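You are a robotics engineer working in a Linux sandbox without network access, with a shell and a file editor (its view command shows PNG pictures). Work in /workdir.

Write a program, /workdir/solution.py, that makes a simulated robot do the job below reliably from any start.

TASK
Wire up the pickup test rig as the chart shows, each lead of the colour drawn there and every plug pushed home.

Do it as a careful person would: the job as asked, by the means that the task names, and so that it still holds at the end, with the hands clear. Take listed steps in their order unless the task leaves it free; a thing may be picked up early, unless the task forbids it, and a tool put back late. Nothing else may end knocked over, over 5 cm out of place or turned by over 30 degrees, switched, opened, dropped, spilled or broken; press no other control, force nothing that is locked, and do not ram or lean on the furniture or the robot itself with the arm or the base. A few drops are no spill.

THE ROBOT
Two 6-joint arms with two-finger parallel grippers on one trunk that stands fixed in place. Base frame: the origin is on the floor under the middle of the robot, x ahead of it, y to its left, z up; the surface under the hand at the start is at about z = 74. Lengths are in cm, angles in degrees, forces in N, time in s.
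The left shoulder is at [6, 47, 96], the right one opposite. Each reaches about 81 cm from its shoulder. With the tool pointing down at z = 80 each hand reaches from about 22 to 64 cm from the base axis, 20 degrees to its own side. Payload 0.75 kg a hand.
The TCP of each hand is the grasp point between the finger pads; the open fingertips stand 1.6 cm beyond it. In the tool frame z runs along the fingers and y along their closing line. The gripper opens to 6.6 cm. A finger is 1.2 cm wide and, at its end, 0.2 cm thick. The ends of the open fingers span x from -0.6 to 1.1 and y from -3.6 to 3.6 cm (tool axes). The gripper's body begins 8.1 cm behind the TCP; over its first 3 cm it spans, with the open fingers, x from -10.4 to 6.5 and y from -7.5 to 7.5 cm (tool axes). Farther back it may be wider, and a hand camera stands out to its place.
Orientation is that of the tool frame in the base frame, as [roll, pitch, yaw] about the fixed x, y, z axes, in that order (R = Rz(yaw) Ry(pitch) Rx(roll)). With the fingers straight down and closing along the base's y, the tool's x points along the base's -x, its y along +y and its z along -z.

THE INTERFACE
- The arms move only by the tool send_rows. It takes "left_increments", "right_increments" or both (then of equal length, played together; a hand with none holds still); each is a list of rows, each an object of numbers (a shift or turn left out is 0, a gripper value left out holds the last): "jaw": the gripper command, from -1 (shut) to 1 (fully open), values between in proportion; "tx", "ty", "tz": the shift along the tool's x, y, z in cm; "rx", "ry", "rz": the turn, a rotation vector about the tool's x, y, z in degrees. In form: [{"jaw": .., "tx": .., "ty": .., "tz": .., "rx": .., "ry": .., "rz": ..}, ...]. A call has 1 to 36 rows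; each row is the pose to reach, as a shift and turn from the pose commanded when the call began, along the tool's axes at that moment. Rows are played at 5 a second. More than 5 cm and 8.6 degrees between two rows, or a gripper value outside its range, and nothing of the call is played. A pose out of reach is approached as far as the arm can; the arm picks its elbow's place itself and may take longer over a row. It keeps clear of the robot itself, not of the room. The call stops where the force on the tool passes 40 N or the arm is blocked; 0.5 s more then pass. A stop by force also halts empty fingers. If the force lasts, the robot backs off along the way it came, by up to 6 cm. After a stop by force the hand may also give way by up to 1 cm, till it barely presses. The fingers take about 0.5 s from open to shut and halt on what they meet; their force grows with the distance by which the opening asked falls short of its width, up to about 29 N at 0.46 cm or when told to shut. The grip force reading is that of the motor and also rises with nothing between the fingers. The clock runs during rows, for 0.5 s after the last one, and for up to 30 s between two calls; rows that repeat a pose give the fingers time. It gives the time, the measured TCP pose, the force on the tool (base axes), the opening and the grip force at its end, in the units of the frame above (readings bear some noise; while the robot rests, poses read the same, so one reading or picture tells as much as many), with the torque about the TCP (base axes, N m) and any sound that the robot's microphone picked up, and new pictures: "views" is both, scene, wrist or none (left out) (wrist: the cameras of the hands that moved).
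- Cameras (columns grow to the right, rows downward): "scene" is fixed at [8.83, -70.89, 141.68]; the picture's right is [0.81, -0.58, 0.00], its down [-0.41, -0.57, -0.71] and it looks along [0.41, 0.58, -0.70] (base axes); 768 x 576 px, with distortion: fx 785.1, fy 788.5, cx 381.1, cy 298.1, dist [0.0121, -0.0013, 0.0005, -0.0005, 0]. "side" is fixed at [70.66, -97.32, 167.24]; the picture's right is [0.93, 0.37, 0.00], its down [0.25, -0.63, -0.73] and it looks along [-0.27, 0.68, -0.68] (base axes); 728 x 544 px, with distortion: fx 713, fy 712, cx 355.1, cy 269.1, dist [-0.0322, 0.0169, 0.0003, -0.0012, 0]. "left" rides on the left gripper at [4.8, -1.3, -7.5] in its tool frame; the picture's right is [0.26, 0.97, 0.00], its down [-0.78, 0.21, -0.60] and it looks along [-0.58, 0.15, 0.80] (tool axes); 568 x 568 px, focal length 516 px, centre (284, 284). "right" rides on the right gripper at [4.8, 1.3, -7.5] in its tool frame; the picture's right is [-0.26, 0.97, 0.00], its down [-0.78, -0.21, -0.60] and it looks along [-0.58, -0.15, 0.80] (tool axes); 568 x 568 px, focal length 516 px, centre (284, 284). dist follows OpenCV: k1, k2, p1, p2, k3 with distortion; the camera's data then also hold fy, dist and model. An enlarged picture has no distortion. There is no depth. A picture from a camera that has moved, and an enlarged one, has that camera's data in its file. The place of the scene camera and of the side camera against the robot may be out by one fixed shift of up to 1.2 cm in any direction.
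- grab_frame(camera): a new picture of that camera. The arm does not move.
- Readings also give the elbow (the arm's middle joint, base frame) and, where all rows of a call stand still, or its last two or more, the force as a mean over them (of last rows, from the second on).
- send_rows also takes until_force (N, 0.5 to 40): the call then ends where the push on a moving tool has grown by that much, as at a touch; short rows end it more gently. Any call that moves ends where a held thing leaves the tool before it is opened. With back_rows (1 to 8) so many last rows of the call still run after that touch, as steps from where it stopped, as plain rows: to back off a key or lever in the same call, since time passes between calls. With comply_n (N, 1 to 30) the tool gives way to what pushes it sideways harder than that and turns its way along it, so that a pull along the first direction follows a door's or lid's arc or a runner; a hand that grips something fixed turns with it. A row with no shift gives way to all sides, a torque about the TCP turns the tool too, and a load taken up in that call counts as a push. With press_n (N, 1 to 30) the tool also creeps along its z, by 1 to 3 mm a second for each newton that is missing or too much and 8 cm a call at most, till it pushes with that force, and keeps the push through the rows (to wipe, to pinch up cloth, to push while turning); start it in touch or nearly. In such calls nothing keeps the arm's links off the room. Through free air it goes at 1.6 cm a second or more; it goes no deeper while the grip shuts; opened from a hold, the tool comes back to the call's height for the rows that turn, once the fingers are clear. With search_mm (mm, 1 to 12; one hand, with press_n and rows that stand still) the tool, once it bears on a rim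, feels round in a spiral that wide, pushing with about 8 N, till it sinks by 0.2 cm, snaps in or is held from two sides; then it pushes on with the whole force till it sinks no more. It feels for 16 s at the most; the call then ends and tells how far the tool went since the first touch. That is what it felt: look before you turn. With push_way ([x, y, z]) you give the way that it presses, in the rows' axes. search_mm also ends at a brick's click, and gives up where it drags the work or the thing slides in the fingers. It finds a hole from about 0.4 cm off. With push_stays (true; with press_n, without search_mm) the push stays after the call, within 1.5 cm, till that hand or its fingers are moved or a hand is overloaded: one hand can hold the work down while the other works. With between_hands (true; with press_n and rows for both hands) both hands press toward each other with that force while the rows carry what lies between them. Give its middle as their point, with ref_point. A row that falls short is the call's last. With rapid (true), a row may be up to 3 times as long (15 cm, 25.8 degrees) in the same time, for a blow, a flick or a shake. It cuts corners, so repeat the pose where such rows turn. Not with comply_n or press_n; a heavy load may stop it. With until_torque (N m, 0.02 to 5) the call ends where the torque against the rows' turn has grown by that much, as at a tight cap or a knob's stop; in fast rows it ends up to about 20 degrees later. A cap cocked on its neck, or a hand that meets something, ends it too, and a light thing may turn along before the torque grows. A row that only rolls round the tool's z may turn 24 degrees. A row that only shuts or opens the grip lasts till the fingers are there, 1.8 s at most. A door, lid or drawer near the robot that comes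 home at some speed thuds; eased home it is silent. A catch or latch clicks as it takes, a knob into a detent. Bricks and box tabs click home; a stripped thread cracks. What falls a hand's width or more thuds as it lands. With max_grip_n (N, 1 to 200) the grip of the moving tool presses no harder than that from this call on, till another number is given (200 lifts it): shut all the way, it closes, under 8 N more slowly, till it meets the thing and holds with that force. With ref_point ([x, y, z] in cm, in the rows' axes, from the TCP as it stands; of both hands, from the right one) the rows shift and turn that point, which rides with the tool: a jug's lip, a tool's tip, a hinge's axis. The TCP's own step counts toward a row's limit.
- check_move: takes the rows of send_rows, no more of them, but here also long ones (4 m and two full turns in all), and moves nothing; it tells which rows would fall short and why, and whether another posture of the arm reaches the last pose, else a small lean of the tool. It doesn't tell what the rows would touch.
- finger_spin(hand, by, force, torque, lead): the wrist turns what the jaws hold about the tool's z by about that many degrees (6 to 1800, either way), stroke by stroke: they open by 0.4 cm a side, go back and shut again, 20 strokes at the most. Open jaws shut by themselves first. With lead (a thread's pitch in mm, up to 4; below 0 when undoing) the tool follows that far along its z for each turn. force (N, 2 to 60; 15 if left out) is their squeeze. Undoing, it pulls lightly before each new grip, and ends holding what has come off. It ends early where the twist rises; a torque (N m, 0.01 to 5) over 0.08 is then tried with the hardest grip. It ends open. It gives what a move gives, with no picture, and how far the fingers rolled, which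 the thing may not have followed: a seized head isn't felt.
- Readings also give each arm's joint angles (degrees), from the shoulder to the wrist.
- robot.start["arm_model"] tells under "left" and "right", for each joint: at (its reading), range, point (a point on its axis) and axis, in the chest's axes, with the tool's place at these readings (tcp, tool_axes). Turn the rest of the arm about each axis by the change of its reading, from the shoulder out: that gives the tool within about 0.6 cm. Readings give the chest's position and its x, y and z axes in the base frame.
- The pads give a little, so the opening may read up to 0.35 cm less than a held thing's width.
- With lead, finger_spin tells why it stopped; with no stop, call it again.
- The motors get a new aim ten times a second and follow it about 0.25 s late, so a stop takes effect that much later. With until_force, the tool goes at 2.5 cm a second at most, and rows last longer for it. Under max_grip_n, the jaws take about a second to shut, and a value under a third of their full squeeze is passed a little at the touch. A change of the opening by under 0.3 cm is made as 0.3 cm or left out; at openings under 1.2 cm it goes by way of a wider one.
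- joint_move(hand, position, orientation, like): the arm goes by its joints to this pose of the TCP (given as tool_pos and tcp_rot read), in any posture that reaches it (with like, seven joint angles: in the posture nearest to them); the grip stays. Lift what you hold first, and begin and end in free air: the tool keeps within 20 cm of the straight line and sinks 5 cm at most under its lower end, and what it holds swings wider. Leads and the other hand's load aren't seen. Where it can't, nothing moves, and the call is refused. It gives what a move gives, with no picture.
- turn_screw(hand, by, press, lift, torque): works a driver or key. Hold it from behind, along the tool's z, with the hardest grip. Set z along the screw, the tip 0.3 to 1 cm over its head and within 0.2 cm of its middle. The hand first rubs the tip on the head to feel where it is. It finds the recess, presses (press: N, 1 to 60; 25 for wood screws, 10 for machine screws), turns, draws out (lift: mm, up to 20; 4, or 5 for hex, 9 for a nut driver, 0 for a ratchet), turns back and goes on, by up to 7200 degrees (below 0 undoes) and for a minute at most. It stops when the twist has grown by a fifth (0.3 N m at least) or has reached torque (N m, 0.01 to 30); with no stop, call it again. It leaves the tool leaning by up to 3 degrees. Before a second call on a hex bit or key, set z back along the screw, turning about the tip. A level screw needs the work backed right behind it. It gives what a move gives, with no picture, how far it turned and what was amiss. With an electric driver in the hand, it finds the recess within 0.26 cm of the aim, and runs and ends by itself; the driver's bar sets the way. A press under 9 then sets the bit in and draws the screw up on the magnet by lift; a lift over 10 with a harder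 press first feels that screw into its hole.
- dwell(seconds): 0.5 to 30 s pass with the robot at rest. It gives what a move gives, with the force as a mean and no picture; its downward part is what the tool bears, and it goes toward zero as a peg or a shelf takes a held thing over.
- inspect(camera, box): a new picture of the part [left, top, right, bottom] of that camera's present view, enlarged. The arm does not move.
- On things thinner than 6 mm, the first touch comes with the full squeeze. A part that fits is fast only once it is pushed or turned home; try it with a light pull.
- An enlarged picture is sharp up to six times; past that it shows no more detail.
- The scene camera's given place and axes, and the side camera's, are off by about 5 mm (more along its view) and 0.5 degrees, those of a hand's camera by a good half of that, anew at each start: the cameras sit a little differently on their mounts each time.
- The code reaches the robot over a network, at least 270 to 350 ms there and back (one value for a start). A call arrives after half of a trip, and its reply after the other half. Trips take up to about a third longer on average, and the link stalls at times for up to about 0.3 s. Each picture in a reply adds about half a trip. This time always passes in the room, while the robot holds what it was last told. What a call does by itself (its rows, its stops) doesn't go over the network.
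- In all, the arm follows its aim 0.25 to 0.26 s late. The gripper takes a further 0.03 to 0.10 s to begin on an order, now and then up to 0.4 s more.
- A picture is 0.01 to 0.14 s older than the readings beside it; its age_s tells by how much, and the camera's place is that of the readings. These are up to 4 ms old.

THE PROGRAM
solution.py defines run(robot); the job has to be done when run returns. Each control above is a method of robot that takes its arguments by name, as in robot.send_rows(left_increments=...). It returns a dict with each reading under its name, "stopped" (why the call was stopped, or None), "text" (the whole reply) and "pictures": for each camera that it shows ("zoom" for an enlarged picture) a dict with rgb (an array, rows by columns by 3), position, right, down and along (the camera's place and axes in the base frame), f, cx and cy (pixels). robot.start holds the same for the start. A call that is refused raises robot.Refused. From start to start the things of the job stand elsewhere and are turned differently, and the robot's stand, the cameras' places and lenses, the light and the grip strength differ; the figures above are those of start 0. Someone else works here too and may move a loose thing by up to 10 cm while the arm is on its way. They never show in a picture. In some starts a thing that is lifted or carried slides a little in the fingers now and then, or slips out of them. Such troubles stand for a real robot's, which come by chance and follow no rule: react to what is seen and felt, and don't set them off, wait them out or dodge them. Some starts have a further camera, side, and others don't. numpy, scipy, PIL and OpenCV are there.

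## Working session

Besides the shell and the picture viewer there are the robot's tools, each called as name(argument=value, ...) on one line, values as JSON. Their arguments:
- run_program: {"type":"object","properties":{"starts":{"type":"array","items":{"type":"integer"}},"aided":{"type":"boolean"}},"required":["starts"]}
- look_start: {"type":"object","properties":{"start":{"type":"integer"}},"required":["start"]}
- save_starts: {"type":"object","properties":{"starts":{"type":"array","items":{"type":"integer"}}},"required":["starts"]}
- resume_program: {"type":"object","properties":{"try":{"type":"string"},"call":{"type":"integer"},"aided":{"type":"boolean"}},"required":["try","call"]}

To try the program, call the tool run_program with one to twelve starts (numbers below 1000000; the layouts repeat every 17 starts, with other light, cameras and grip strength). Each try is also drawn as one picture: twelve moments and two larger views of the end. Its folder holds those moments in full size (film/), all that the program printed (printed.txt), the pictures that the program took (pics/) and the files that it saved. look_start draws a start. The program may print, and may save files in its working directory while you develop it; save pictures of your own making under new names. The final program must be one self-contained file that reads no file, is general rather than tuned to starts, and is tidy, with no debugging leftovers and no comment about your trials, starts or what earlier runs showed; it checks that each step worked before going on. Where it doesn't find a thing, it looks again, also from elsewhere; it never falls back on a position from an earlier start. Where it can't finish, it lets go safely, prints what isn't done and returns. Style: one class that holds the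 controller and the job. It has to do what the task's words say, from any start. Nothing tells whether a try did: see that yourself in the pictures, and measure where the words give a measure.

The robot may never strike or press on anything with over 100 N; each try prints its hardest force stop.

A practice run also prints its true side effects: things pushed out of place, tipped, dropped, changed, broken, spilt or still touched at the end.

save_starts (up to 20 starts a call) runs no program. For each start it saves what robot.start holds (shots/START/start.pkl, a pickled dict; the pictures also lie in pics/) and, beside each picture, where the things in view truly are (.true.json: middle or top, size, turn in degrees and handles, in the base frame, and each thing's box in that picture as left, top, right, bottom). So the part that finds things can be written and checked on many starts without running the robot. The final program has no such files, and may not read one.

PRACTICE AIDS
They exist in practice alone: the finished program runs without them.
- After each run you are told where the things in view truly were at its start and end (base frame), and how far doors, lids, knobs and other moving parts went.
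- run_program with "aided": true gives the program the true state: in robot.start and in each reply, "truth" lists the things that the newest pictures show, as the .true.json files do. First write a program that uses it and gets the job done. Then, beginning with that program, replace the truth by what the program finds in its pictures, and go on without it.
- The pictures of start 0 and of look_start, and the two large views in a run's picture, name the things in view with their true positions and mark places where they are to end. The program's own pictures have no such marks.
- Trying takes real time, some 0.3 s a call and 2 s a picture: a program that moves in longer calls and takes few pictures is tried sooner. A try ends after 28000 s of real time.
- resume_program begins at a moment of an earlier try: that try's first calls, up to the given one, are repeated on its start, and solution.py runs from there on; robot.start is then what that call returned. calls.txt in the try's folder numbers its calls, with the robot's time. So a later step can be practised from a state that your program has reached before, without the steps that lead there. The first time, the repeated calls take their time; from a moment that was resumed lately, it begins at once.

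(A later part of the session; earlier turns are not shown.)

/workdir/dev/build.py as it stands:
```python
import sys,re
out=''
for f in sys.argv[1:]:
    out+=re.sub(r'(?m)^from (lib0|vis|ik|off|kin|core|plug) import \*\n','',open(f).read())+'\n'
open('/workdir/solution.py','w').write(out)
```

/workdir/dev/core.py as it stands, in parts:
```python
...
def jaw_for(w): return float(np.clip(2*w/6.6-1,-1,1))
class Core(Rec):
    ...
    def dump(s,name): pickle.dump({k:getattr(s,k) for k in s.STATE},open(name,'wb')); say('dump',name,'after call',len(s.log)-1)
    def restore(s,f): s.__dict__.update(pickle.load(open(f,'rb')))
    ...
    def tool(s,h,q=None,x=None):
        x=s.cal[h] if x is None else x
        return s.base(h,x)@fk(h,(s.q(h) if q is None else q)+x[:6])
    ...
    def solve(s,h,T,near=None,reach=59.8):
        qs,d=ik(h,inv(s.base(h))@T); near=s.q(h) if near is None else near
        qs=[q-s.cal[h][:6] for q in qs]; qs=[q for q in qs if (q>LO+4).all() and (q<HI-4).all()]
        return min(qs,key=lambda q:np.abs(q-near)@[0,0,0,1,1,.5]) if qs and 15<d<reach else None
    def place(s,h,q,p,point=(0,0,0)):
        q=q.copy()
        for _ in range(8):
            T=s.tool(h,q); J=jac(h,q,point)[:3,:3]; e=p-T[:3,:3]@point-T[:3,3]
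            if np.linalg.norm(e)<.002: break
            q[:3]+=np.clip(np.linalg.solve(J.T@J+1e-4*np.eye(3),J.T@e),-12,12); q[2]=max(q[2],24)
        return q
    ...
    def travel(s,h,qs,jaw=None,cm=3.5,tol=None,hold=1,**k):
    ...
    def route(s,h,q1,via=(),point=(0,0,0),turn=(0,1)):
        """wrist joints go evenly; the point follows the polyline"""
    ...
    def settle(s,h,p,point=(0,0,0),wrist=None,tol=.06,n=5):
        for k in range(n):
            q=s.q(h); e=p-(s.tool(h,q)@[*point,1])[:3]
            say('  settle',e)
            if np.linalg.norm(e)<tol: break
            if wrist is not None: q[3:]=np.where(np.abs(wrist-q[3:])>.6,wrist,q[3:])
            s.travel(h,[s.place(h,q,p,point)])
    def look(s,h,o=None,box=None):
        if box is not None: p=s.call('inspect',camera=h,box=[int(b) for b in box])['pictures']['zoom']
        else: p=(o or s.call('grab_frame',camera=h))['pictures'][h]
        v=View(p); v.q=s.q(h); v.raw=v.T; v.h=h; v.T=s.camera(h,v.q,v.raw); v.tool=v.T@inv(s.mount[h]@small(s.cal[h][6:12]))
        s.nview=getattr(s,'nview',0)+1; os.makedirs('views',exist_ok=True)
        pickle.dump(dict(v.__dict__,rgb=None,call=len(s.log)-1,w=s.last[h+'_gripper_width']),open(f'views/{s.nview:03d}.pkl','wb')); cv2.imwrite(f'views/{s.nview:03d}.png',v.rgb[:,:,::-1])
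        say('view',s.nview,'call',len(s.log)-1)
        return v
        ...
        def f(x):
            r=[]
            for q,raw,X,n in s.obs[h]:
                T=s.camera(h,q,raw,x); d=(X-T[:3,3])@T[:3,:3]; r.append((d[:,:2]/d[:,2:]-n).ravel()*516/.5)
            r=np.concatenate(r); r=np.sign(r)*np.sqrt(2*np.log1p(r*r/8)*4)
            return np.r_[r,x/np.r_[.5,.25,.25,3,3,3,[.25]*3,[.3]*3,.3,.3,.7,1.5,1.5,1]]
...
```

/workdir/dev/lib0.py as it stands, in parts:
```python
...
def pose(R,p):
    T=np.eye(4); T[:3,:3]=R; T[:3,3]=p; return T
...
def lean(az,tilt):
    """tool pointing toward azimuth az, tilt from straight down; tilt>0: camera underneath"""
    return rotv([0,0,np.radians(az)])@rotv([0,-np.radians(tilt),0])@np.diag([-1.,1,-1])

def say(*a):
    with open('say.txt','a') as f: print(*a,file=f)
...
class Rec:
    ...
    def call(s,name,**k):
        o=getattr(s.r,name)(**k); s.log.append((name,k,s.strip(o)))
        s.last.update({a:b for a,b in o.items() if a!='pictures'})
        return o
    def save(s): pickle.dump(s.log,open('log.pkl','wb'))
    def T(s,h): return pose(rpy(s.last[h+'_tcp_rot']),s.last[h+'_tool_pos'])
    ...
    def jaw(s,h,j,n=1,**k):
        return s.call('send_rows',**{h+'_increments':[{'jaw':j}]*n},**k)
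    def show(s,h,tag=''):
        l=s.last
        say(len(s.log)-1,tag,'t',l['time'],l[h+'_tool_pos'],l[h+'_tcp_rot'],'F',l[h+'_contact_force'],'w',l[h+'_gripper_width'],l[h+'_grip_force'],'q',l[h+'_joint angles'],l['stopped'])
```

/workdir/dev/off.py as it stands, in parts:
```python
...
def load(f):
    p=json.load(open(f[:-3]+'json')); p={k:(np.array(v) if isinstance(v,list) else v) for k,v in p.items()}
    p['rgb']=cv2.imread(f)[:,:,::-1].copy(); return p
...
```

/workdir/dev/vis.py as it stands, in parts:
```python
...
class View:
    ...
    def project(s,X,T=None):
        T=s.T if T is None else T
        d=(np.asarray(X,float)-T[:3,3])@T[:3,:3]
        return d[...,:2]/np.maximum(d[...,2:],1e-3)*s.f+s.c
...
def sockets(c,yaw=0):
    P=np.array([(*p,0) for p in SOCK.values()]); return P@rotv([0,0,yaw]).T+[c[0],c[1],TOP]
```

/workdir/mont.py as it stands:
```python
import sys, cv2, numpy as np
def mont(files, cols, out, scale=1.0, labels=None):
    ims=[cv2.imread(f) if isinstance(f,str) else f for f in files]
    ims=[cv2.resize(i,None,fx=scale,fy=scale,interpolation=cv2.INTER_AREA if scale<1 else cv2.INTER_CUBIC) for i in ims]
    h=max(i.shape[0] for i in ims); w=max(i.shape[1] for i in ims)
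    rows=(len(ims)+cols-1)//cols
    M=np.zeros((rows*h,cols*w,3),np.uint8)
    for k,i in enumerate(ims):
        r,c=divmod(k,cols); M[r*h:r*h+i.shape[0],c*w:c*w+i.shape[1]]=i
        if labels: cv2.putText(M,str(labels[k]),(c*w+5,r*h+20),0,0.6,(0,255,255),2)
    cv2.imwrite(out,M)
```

View /workdir/view/a.png

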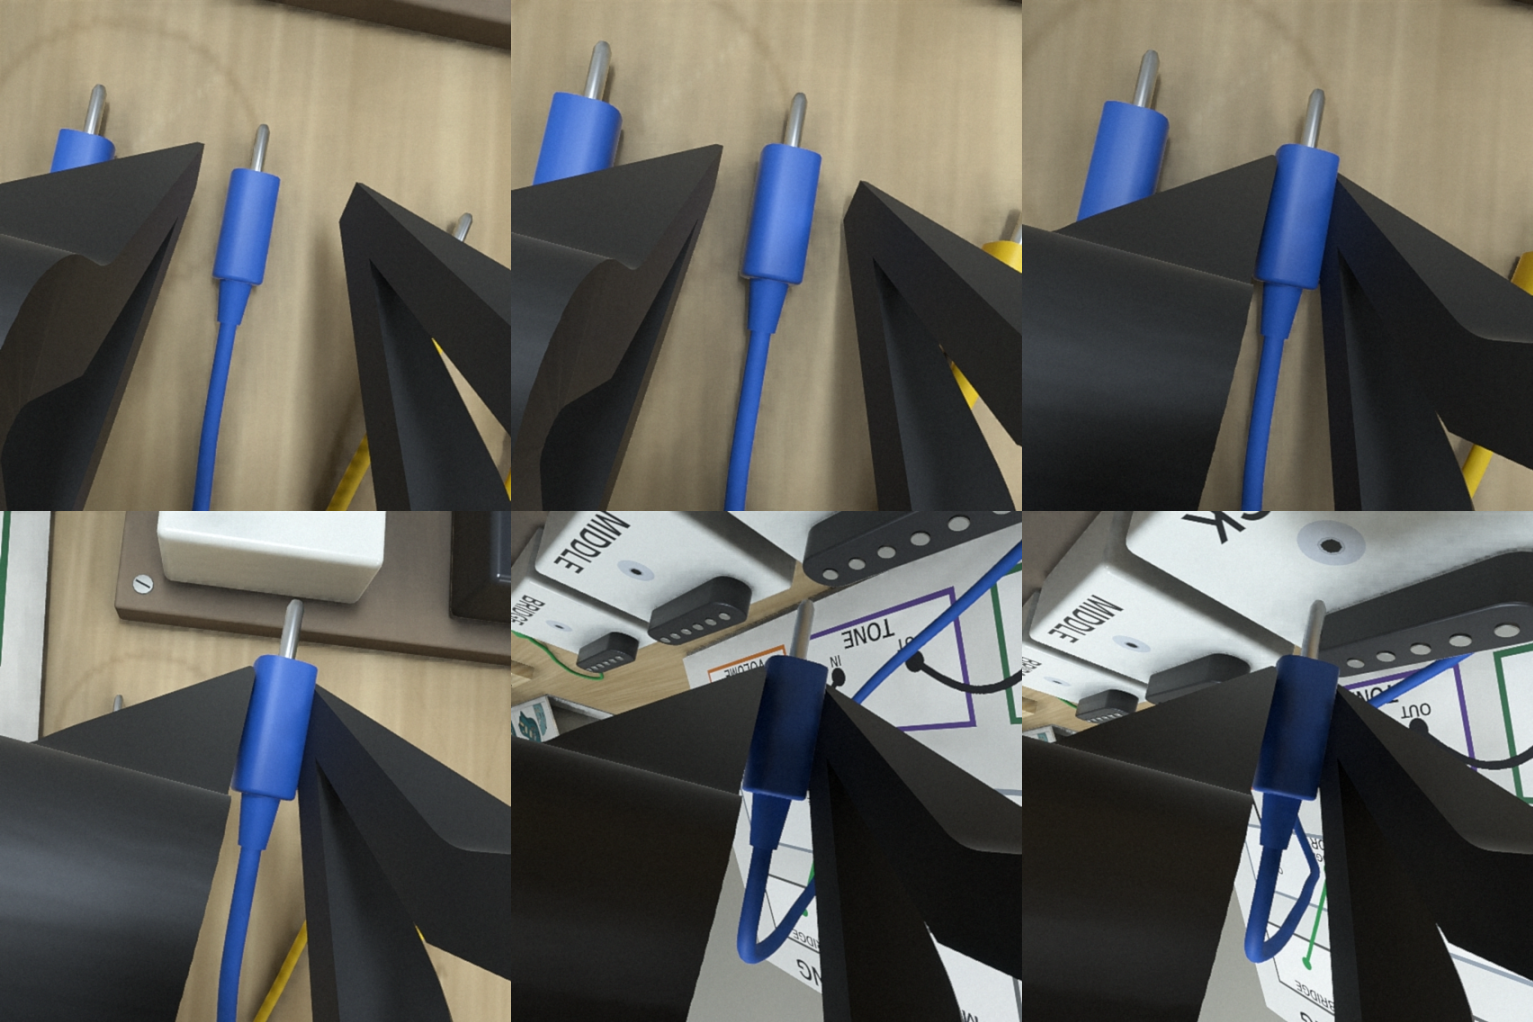

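View /workdir/view/b.png

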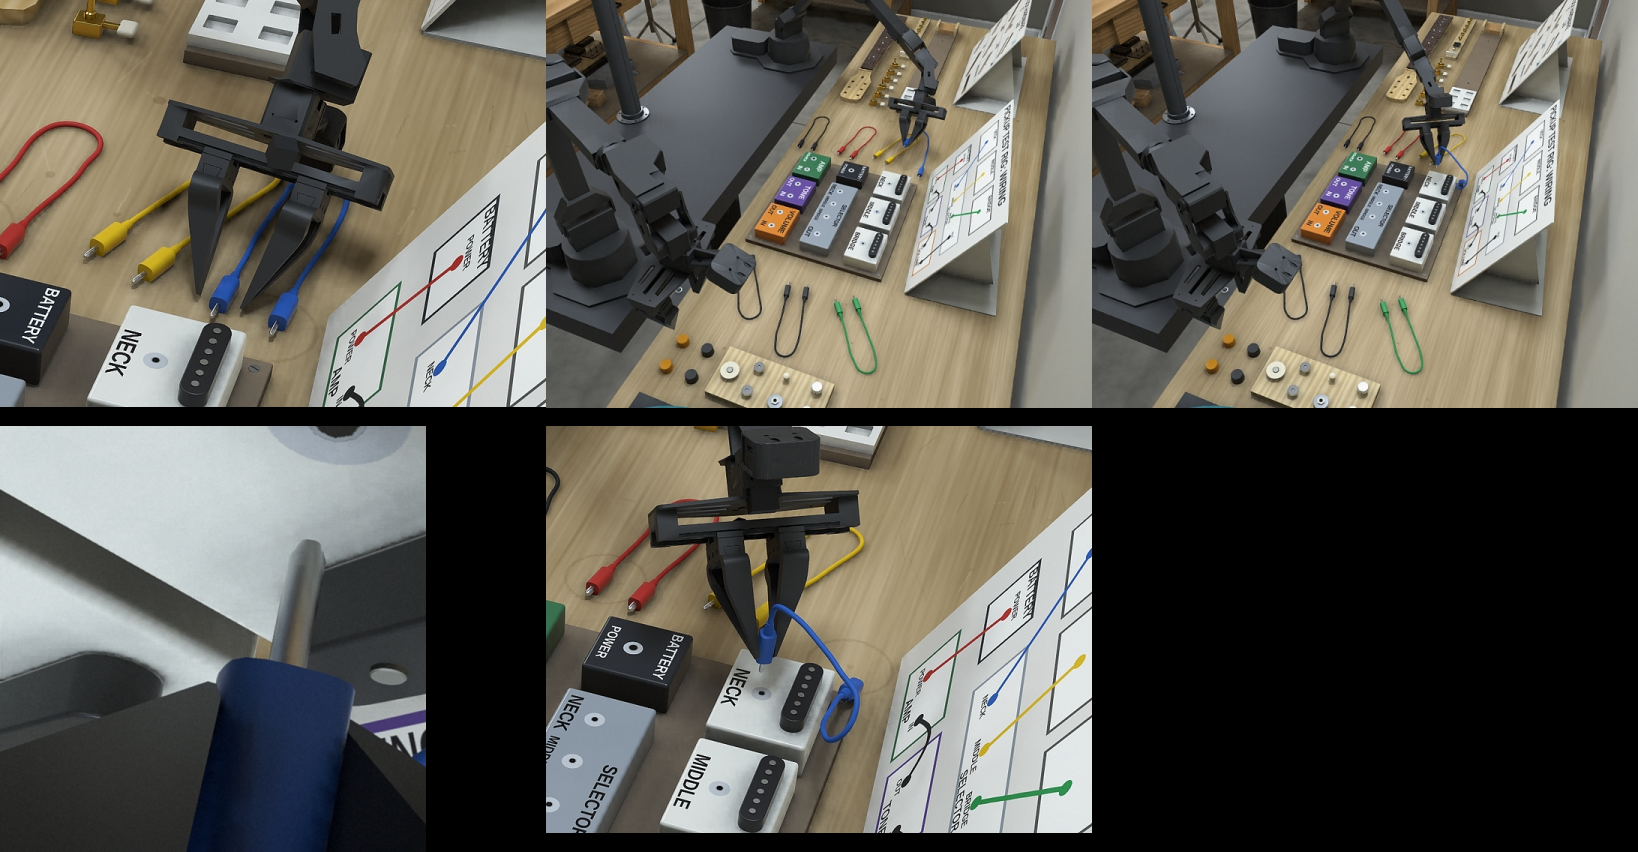

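```bash
cd /workdir/dev; cat >> core.py <<'E'
    def shot(s,p,half=14,cam='side'):
        if not hasattr(s,'fixed'): s.fixed={}
        if cam not in s.fixed: s.fixed[cam]=View(s.call('grab_frame',camera=cam)['pictures'][cam])
        v=s.fixed[cam]; uv=v.project(p); r=half*v.f[0]/np.linalg.norm(p-v.T[:3,3]); H,W=v.rgb.shape[:2]
        uv=np.clip(uv,r,[W-r,H-r]); im=s.call('inspect',camera=cam,box=[int(x) for x in (*(uv-r),*(uv+r))])['pictures']['zoom']['rgb']
        s.nshot=getattr(s,'nshot',0)+1; os.makedirs('shots',exist_ok=True); cv2.imwrite(f'shots/{s.nshot:03d}.png',cv2.resize(im[:,:,::-1],(480,480),interpolation=cv2.INTER_AREA))
E
cat > e7.py <<'E'
def run(robot):
    s=Core(robot); s.restore('/workdir/runs/007_start0/state1.pkl'); h='left'
    G=np.array([.05,0,1.15]); TH=42; c=(s.tool(h)@[*G,1])[:3]; P=np.array([48,22,88.])
    for dz in (10,20,30,38):
        q=s.place(h,s.q(h),c+[-dz*.15,dz*.2,dz],G); s.travel(h,s.route(h,q,[],G),cm=2); s.show(h,'lifted'); s.shot(P,26)
    s.call('dwell',seconds=2); s.shot(P,26)
    p=(s.tool(h)@[*G,1])[:3]
    Rm=lean(-60,90-TH); q=s.solve(h,pose(Rm,p-Rm@G)); say(q)
    s.travel(h,s.route(h,q,[],G)); s.show(h,'turned'); s.shot(P,26); s.call('dwell',seconds=2); s.shot(P,26); s.dump('hang.pkl')
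    for t in ([47,27,106],[47,24,101],[48,19,96],[49,13,91],[50,5,87]):
        q=s.solve(h,pose(Rm,np.array(t)-Rm@G)); s.travel(h,s.route(h,q,[],G),cm=1.5); s.show(h,'lay'); s.shot(P,26)
    s.save()
E
python3 build.py lib0.py ik.py vis.py plug.py core.py e7.py; sed -n 55,60p ../runs/007_start0/calls.txt | cut -c1-150; python3 -c "
import pickle;r=pickle.load(open('rigs.pkl','rb'));print(r)" | cut -c1-1500
```

```text
55 129.6 s inspect
56 131.7 s send_rows
57 132.1 s grab_frame
58 134.6 s send_rows
59 135.1 s grab_frame
60 135.7 s grab_frame
{0: array([40.86682651, -6.19386006]), 1: array([41.29507125, -1.07894335]), 2: array([51.39919955, -0.46906501]), 3: array([46.2031259 , 12.98320914]), 4: array([41.61983518,  3.9004923 ]), 5: array([51.53465954, -1.4782336 ]), 6: array([46.04902622,  8.71690169]), 7: array([50.97700204,  8.88265573]), 8: array([41.2590685 , -2.23030748]), 9: array([50.49249705, -1.4213558 ]), 10: array([45.85751981,  3.58133512]), 11: array([50.68668652, -1.52357835]), 12: array([50.95414521,  8.95712619]), 13: array([46.12176252,  4.26016314]), 14: array([40.78224798, -1.31981006]), 15: array([50.82266145,  7.99480707]), 16: array([45.97916442,  2.48487184])}
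```

resume_program(try="runs/007_start0", call=57)

```text
start 0: the program ran to its end; ended at 175 s after 25 calls; force stops 0; side effects: tr neck lead b is still touched; picture: runs/008_start0/film.png
truly, at the start (base frame, cm): blue lead middle [56.1, 25.7, 74.3]; blue plug middle [57.3, 16.3, 74.6], turned 131.0 degrees; blue plug middle [53.3, 16.6, 74.6], turned 42.0 degrees; yellow lead middle [49.8, 27.4, 74.3]; yellow plug middle [48.3, 18.0, 74.6], turned 95.0 degrees; yellow plug middle [44.5, 19.4, 74.6], turned 102.0 degrees; red lead middle [38.0, 26.2, 74.3]; red plug middle [38.4, 16.9, 74.6], turned 130.0 degrees; red plug middle [34.5, 17.6, 74.6], turned 126.0 degrees; black lead middle [24.3, 25.5, 74.3]; black plug middle [26.7, 16.2, 74.6], turned 141.0 degrees; black plug middle [22.7, 16.1, 74.6], turned 122.0 degrees; green lead middle [58.6, -40.0, 74.3]; green plug middle [54.9, -31.2, 74.6], turned 82.0 degrees; green plug middle [51.7, -33.5, 74.6], turned 170.0 degrees; black lead middle [44.2, -41.9, 74.3]
truly, at the end (base frame, cm): blue lead middle [56.2, 10.1, 83.9]; blue plug middle [54.1, 19.7, 74.8], turned -73.0 degrees; blue plug middle [50.6, 5.4, 86.6], turned 118.0 degrees; yellow lead middle [49.8, 27.4, 74.3]; yellow plug middle [48.3, 18.0, 74.6], turned 95.0 degrees; yellow plug middle [44.5, 19.4, 74.6], turned 102.0 degrees; red lead middle [38.0, 26.2, 74.3]; red plug middle [38.4, 16.9, 74.6], turned 130.0 degrees; red plug middle [34.5, 17.6, 74.6], turned 126.0 degrees; black lead middle [24.3, 25.5, 74.3]; black plug middle [26.7, 16.2, 74.6], turned 141.0 degrees; black plug middle [22.7, 16.1, 74.6], turned 122.0 degrees; green lead middle [58.6, -40.0, 74.3]; green plug middle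 [54.9, -31.2, 74.6], turned 82.0 degrees; green plug middle [51.7, -33.5, 74.6], turned 170.0 degrees; black lead middle [44.2, -41.9, 74.3]
```

```bash
cd /workdir; cat > sh.py <<'E'
import sys,glob
from mont import mont
run=sys.argv[1]; run=glob.glob('runs/'+run+'*')[0] if not '/' in run else run
kind=sys.argv[2]; cols=int(sys.argv[3]); sc=float(sys.argv[4])
fs=sorted(glob.glob(f'{run}/{kind}/*.png'))
if len(sys.argv)>5:
    ns=[]
    for a in sys.argv[5].split(','):
        ns+=list(range(int(a.split('-')[0]),int(a.split('-')[-1])+1))
    fs=[f'{run}/{kind}/{n:03d}.png' for n in ns]
mont(fs,cols,'view/a.png',sc,[f[-7:-4] for f in fs])
E
python3 sh.py 008 shots 4 0.8; cut -c1-150 runs/008_start0/say.txt
```

```text
1 lifted t 135.0 [52.64, 19.05, 84.81] [-178.4, -45.7, -93.2] F [7.8, -3.3, -3.1] w 1.1 29.5 q [16.2, 39.8, 0.0, 83.6, 55.2, 57.3, 71.8] None
4 lifted t 139.0 [51.52, 21.59, 96.35] [-164.9, -47.0, -100.6] F [7.3, -2.4, -1.5] w 1.1 29.1 q [13.9, 22.1, 0.0, 91.5, 55.0, 57.4, 72.1] None
6 lifted t 142.2 [49.45, 23.82, 105.92] [-150.0, -46.6, -109.5] F [6.9, -1.9, 0.0] w 1.09 29.1 q [11.8, 7.7, 0.0, 96.1, 55.3, 57.4, 71.7] None
8 lifted t 145.3 [48.02, 25.4, 113.84] [-136.2, -44.7, -118.0] F [0.3, 1.0, -2.6] w 1.09 28.9 q [10.1, -1.5, 0.0, 95.4, 55.6, 57.6, 71.5] None
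[ 13.51  -0.36  88.71  41.06  60.91 -55.  ]
12 turned t 154.9 [47.92, 25.07, 113.95] [-175.2, 49.3, 124.1] F [-4.8, 0.7, -2.4] w 1.09 29.3 q [13.7, -0.1, 0.0, 88.4, 40.6, 61.1, -54.7] None
dump hang.pkl after call 15
16 lay t 161.7 [47.83, 28.17, 107.0] [-175.6, 50.5, 124.5] F [-0.4, 0.1, 0.7] w 1.09 29.0 q [8.8, -0.9, 0.0, 103.3, 49.7, 53.4, -71.0] None
18 lay t 164.6 [47.72, 25.42, 101.91] [-175.2, 49.9, 125.3] F [0.9, 0.0, 2.5] w 1.09 28.9 q [13.5, 2.6, 0.0, 108.8, 54.1, 44.2, -75.8] None
20 lay t 167.8 [49.02, 20.53, 96.77] [-174.3, 49.3, 126.3] F [-4.4, 1.4, 0.3] w 1.09 29.1 q [20.3, 11.4, 0.0, 107.5, 59.7, 35.2, -79.0] None
22 lay t 171.2 [49.99, 14.56, 91.81] [-175.0, 49.4, 126.1] F [-4.1, 2.4, 2.2] w 1.09 29.1 q [27.8, 21.5, 0.0, 103.1, 67.4, 26.5, -83.5] None
24 lay t 174.7 [51.04, 6.47, 87.63] [-174.6, 48.5, 126.6] F [-4.2, 4.2, 1.6] w 1.09 28.9 q [36.1, 34.0, 0.0, 89.8, 61.6, 20.8, -72.1] None
```

View /workdir/view/a.png

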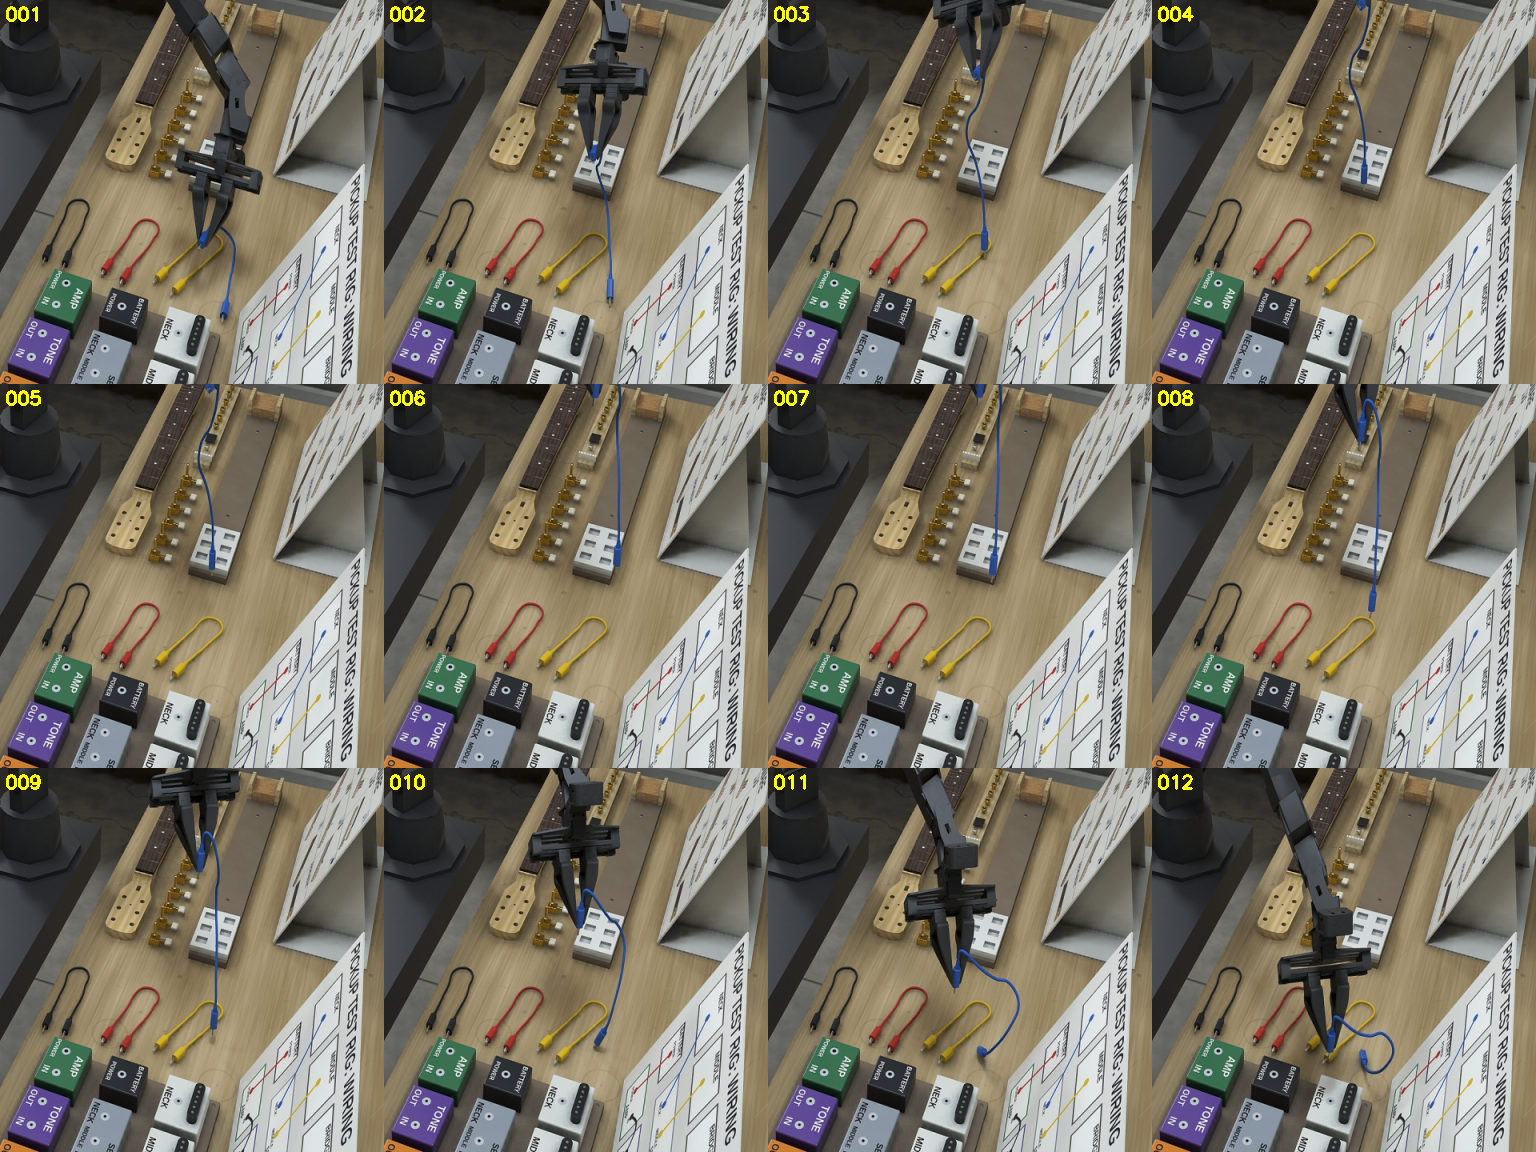

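```bash
cd /workdir/dev; cat > e8.py <<'E'
def run(robot):
    s=Core(robot); s.restore('/workdir/runs/007_start0/state2.pkl'); h='left'
    G=np.array([.05,0,1.15]); S=sockets(s.rig)[0]
    T=s.tool(h); ax=np.array([np.sin(np.radians(45.5)),0,np.cos(np.radians(45.5))]); tip=np.array([-.02,0,.95])+2.7*ax
    say('axis',T[:3,:3]@ax,'tip',(T@[*tip,1])[:3]-S)
    s.settle(h,S+[0,0,.4],tip,None,.04); v=s.look(h); say(v.project(S),v.project((v.tool@[*tip,1])[:3])); s.look(h,box=[250,40,430,220]); s.shot(S,5)
    way=s.tool(h)[:3,:3].T@[0,0,-1]
    o=s.call('send_rows',left_increments=[{}]*3,press_n=15,search_mm=5,push_way=list(way)); say(o['text']); s.show(h); say((s.tool(h)@[*tip,1])[:3]-S)
    s.look(h); s.shot(S,5)
    o=s.call('send_rows',left_increments=[{}]*8,press_n=28,push_way=list(way)); say(o['text']); s.show(h); say((s.tool(h)@[*tip,1])[:3]-S)
    s.look(h); s.shot(S,5)
    s.jaw(h,jaw_for(2.4),3); s.show(h); s.look(h); s.shot(S,5)
    s.call('send_rows',left_increments=[{'tz':-2},{'tz':-4},{'tz':-4}]); s.show(h); s.look(h); s.shot(S,5)
    s.save()
E
python3 build.py lib0.py ik.py vis.py plug.py core.py e8.py
```

```text
(no output)
```

resume_program(try="runs/007_start0", call=74)

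```text
start 0: the program ran to its end; ended at 188 s after 21 calls; force stops 1, the hardest at 45 N; side effects: none; picture: runs/009_start0/film.png
truly, at the start (base frame, cm): blue lead middle [56.1, 25.7, 74.3]; blue plug middle [57.3, 16.3, 74.6], turned 131.0 degrees; blue plug middle [53.3, 16.6, 74.6], turned 42.0 degrees; yellow lead middle [49.8, 27.4, 74.3]; yellow plug middle [48.3, 18.0, 74.6], turned 95.0 degrees; yellow plug middle [44.5, 19.4, 74.6], turned 102.0 degrees; red lead middle [38.0, 26.2, 74.3]; red plug middle [38.4, 16.9, 74.6], turned 130.0 degrees; red plug middle [34.5, 17.6, 74.6], turned 126.0 degrees; black lead middle [24.3, 25.5, 74.3]; black plug middle [26.7, 16.2, 74.6], turned 141.0 degrees; black plug middle [22.7, 16.1, 74.6], turned 122.0 degrees; green lead middle [58.6, -40.0, 74.3]; green plug middle [54.9, -31.2, 74.6], turned 82.0 degrees; green plug middle [51.7, -33.5, 74.6], turned 170.0 degrees; black lead middle [44.2, -41.9, 74.3]
truly, at the end (base frame, cm): blue lead middle [56.1, 0.9, 81.5]; blue plug middle [57.4, 9.8, 76.1], turned 162.0 degrees; blue plug middle [51.7, 4.5, 79.3], turned 121.0 degrees; yellow lead middle [49.8, 27.4, 74.3]; yellow plug middle [48.3, 18.0, 74.6], turned 95.0 degrees; red lead middle [38.0, 26.2, 74.3]; red plug middle [38.4, 16.9, 74.6], turned 130.0 degrees; red plug middle [34.5, 17.6, 74.6], turned 126.0 degrees; black lead middle [24.3, 25.5, 74.3]; black plug middle [26.7, 16.2, 74.6], turned 141.0 degrees; black plug middle [22.7, 16.1, 74.6], turned 122.0 degrees; green lead middle [58.6, -40.0, 74.3]; green plug middle [54.9, -31.2, 74.6], turned 82.0 degrees; green plug middle [51.7, -33.5, 74.6], turned 170.0 degrees; black lead middle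 [44.2, -41.9, 74.3]; black plug middle [43.9, -32.4, 74.6], turned 61.0 degrees
```

```bash
cd /workdir; cut -c1-600 runs/009_start0/say.txt; python3 -c "
from mont import mont
import glob
mont(sorted(glob.glob('runs/009_start0/views/*.png'))+sorted(glob.glob('runs/009_start0/shots/*.png')),4,'view/a.png',0.65)"
```

```text
axis [-0.01 -0.01 -1.  ] tip [-0.06  0.12  1.48]
  settle [ 0.06 -0.12 -1.08]
  settle [ 0.01  0.09 -0.05]
  settle [-0.01  0.01  0.06]
  settle [-0.1  -0.23  0.13]
  settle [-0.22 -0.14 -0.03]
view 1 call 6
[336.45  87.33] [326.26 108.25]
view 2 call 7
time: 177.5
left_tool_pos: [52.35, 5.57, 80.44]
left_tcp_rot: [-174.7, 50.1, 127.7]
left_contact_force: [-3.0, 0.9, 4.0]
left_mean force: [0.64, -0.3, 9.19]
left_ft_torque: [0.02, -0.02, 0.05]
left_gripper_width: 1.08
left_grip_force: 28.6
left_joint angles: [36.2, 44.7, 0.0, 87.0, 88.8, 17.5, -99.6]
left_elbow: [26.4, 32.0, 113.1]
right_tool_pos: [37.43, -61.84, 104.49]
right_tcp_rot: [-179.2, 0.8, -177.9]
right_contact_force: [0.4, 0.5, 0.4]
right_mean force: [0.37, -0.15, -0.05]
right_ft_torque: [0.02, 0.0, 0.0]
right_gripper_width: 6.6
right_grip_force: 0.1
right_joint angles: [-25.1, -2.9, 0.0, 96.3, -0.3, 85.5, -27.2]
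right_elbow: [9.99, -48.9, 126.31]
left joints allow a turn about the tool's z of: [70.0, -270.0]
the left tool went since the first touch: [-0.09, 0.09, -0.95]
chest position: [-0.02, 0.0, 96.0]
chest axes: [[1.0, 0.0, 0.0001], [0.0, 1.0, 0.0], [-0.0001, 0.0, 1.0]]
heard: snap
stopped in row 3 (left hand): it sank and bears again, or is held from two sides; the commanded pose is now the measured one
10  t 177.5 [52.35, 5.57, 80.44] [-174.7, 50.1, 127.7] F [-3.0, 0.9, 4.0] w 1.08 28.6 q [36.2, 44.7, 0.0, 87.0, 88.8, 17.5, -99.6] stopped in row 3 (left hand): it sank and bears again, or is held from two sides; the commanded pose is now the measured one
[ 0.31 -0.29 -1.59]
view 3 call 11
time: 180.9
left_tool_pos: [52.47, 5.41, 80.43]
left_tcp_rot: [-174.6, 50.9, 127.5]
left_contact_force: [-2.6, 2.7, 2.7]
left_mean force: [-12.54, 11.99, 12.45]
left_ft_torque: [-0.01, -0.02, 0.07]
left_gripper_width: 1.09
left_grip_force: 29.5
left_joint angles: [36.2, 45.0, 0.0, 86.8, 91.4, 17.8, -102.3]
left_elbow: [26.5, 32.02, 112.99]
right_tool_pos: [37.43, -61.84, 104.49]
right_tcp_rot: [-179.2, 0.8, -177.9]
right_contact_force: [0.8, -0.6, 1.2]
right_mean force: [0.48, 0.28, -0.09]
right_ft_torque: [0.03, 0.0, -0.05]
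right_gripper_width: 6.6
right_grip_force: 0.0
right_joint angles: [-25.1, -2.9, 0.0, 96.3, -0.3, 85.5, -27.2]
right_elbow: [9.99, -48.9, 126.31]
left joints allow a turn about the tool's z of: [70.0, -280.0]
chest position: [-0.02, 0.0, 96.0]
chest axes: [[1.0, 0.0, 0.0002], [0.0, 1.0, -0.0001], [-0.0002, 0.0001, 1.0]]
stops so far: 1, the hardest at 45 N
stopped in row 5 (left hand): the force on the tool passed its limit at 45 N (the readings are from after the stop); the commanded pose is now the measured one
13  t 180.9 [52.47, 5.41, 80.43] [-174.6, 50.9, 127.5] F [-2.6, 2.7, 2.7] w 1.09 29.5 q [36.2, 45.0, 0.0, 86.8, 91.4, 17.8, -102.3] stopped in row 5 (left hand): the force on the tool passed its limit at 45 N (the readings are from after the stop); the commanded pose is now the measured one
[ 0.41 -0.5  -1.6 ]
view 4 call 14
16  t 183.8 [52.55, 5.55, 80.42] [-174.8, 51.0, 127.5] F [5.5, -2.9, -2.0] w 2.38 0.1 q [36.1, 45.0, 0.0, 87.0, 92.5, 17.8, -103.5] None
view 5 call 17
19  t 186.6 [50.65, 8.23, 82.27] [-174.6, 50.4, 127.7] F [6.3, -4.0, -4.4] w 2.38 0.1 q [34.7, 38.2, 0.0, 96.0, 96.0, 18.8, -108.1] None
view 6 call 20
```

View /workdir/view/a.png

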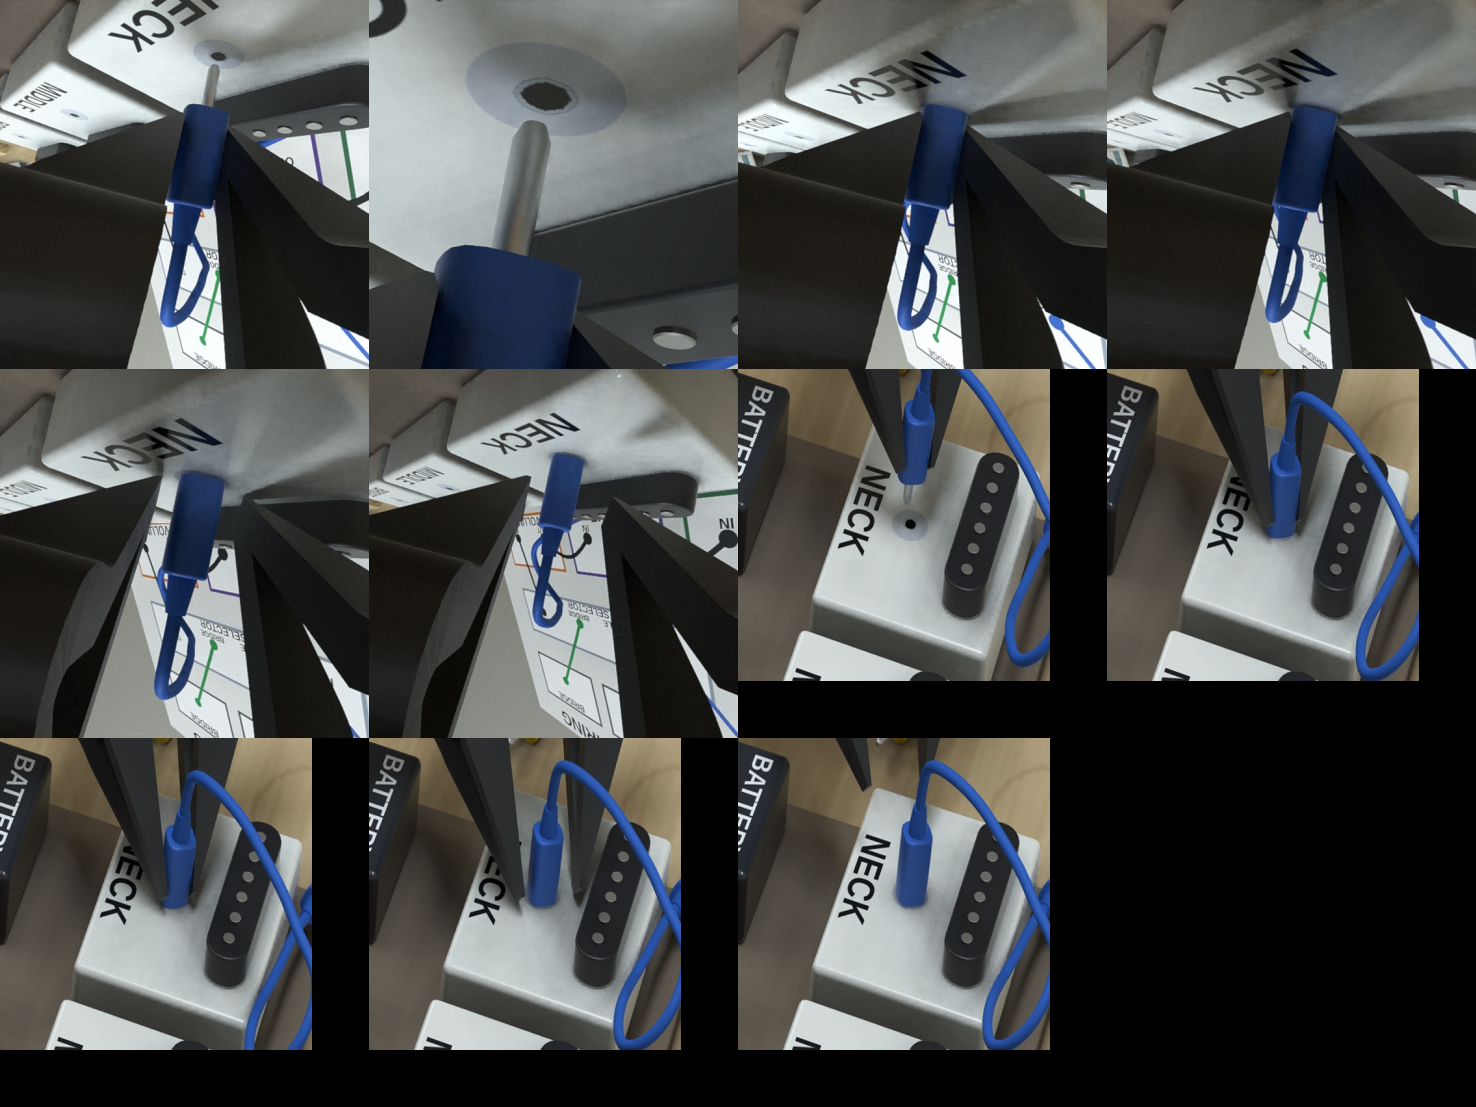

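```bash
cd /workdir; cat dev/e5.py; grep -c view runs/006_start*/say.txt; python3 -c "
from mont import mont
import glob
fs=[]
for n in (0,7,16): fs+=sorted(glob.glob(f'runs/006_start{n}/views/*.png'))[-4:]
mont(fs,4,'view/a.png',0.6,[f[9:16]+f[-7:-4] for f in fs])"
```

```text
def run(robot):
    s=Core(robot); s.setup()
    for h in SH:
        s.calibrate(h)
        for dx in (-13,0,13):
            aim=np.array([s.rig[0]+dx,s.rig[1]+SIDE[h]*28,TABLE])
            for tilt in (-25,-15,-5,5,15):
                q=s.solve(h,s.aimed(h,aim,34,0,tilt),near=np.array([0,0,0,0,60,0]),reach=58.5)
                if q is not None: break
            o=s.travel(h,s.line(h,q),hold=2,views='wrist'); s.show(h,f'survey {tilt} {s.q(h)-q}'); s.look(h,o)
        s.park(h)
    s.dump('state.pkl'); s.save()
runs/006_start0/say.txt:18
runs/006_start16/say.txt:18
runs/006_start7/say.txt:16
```

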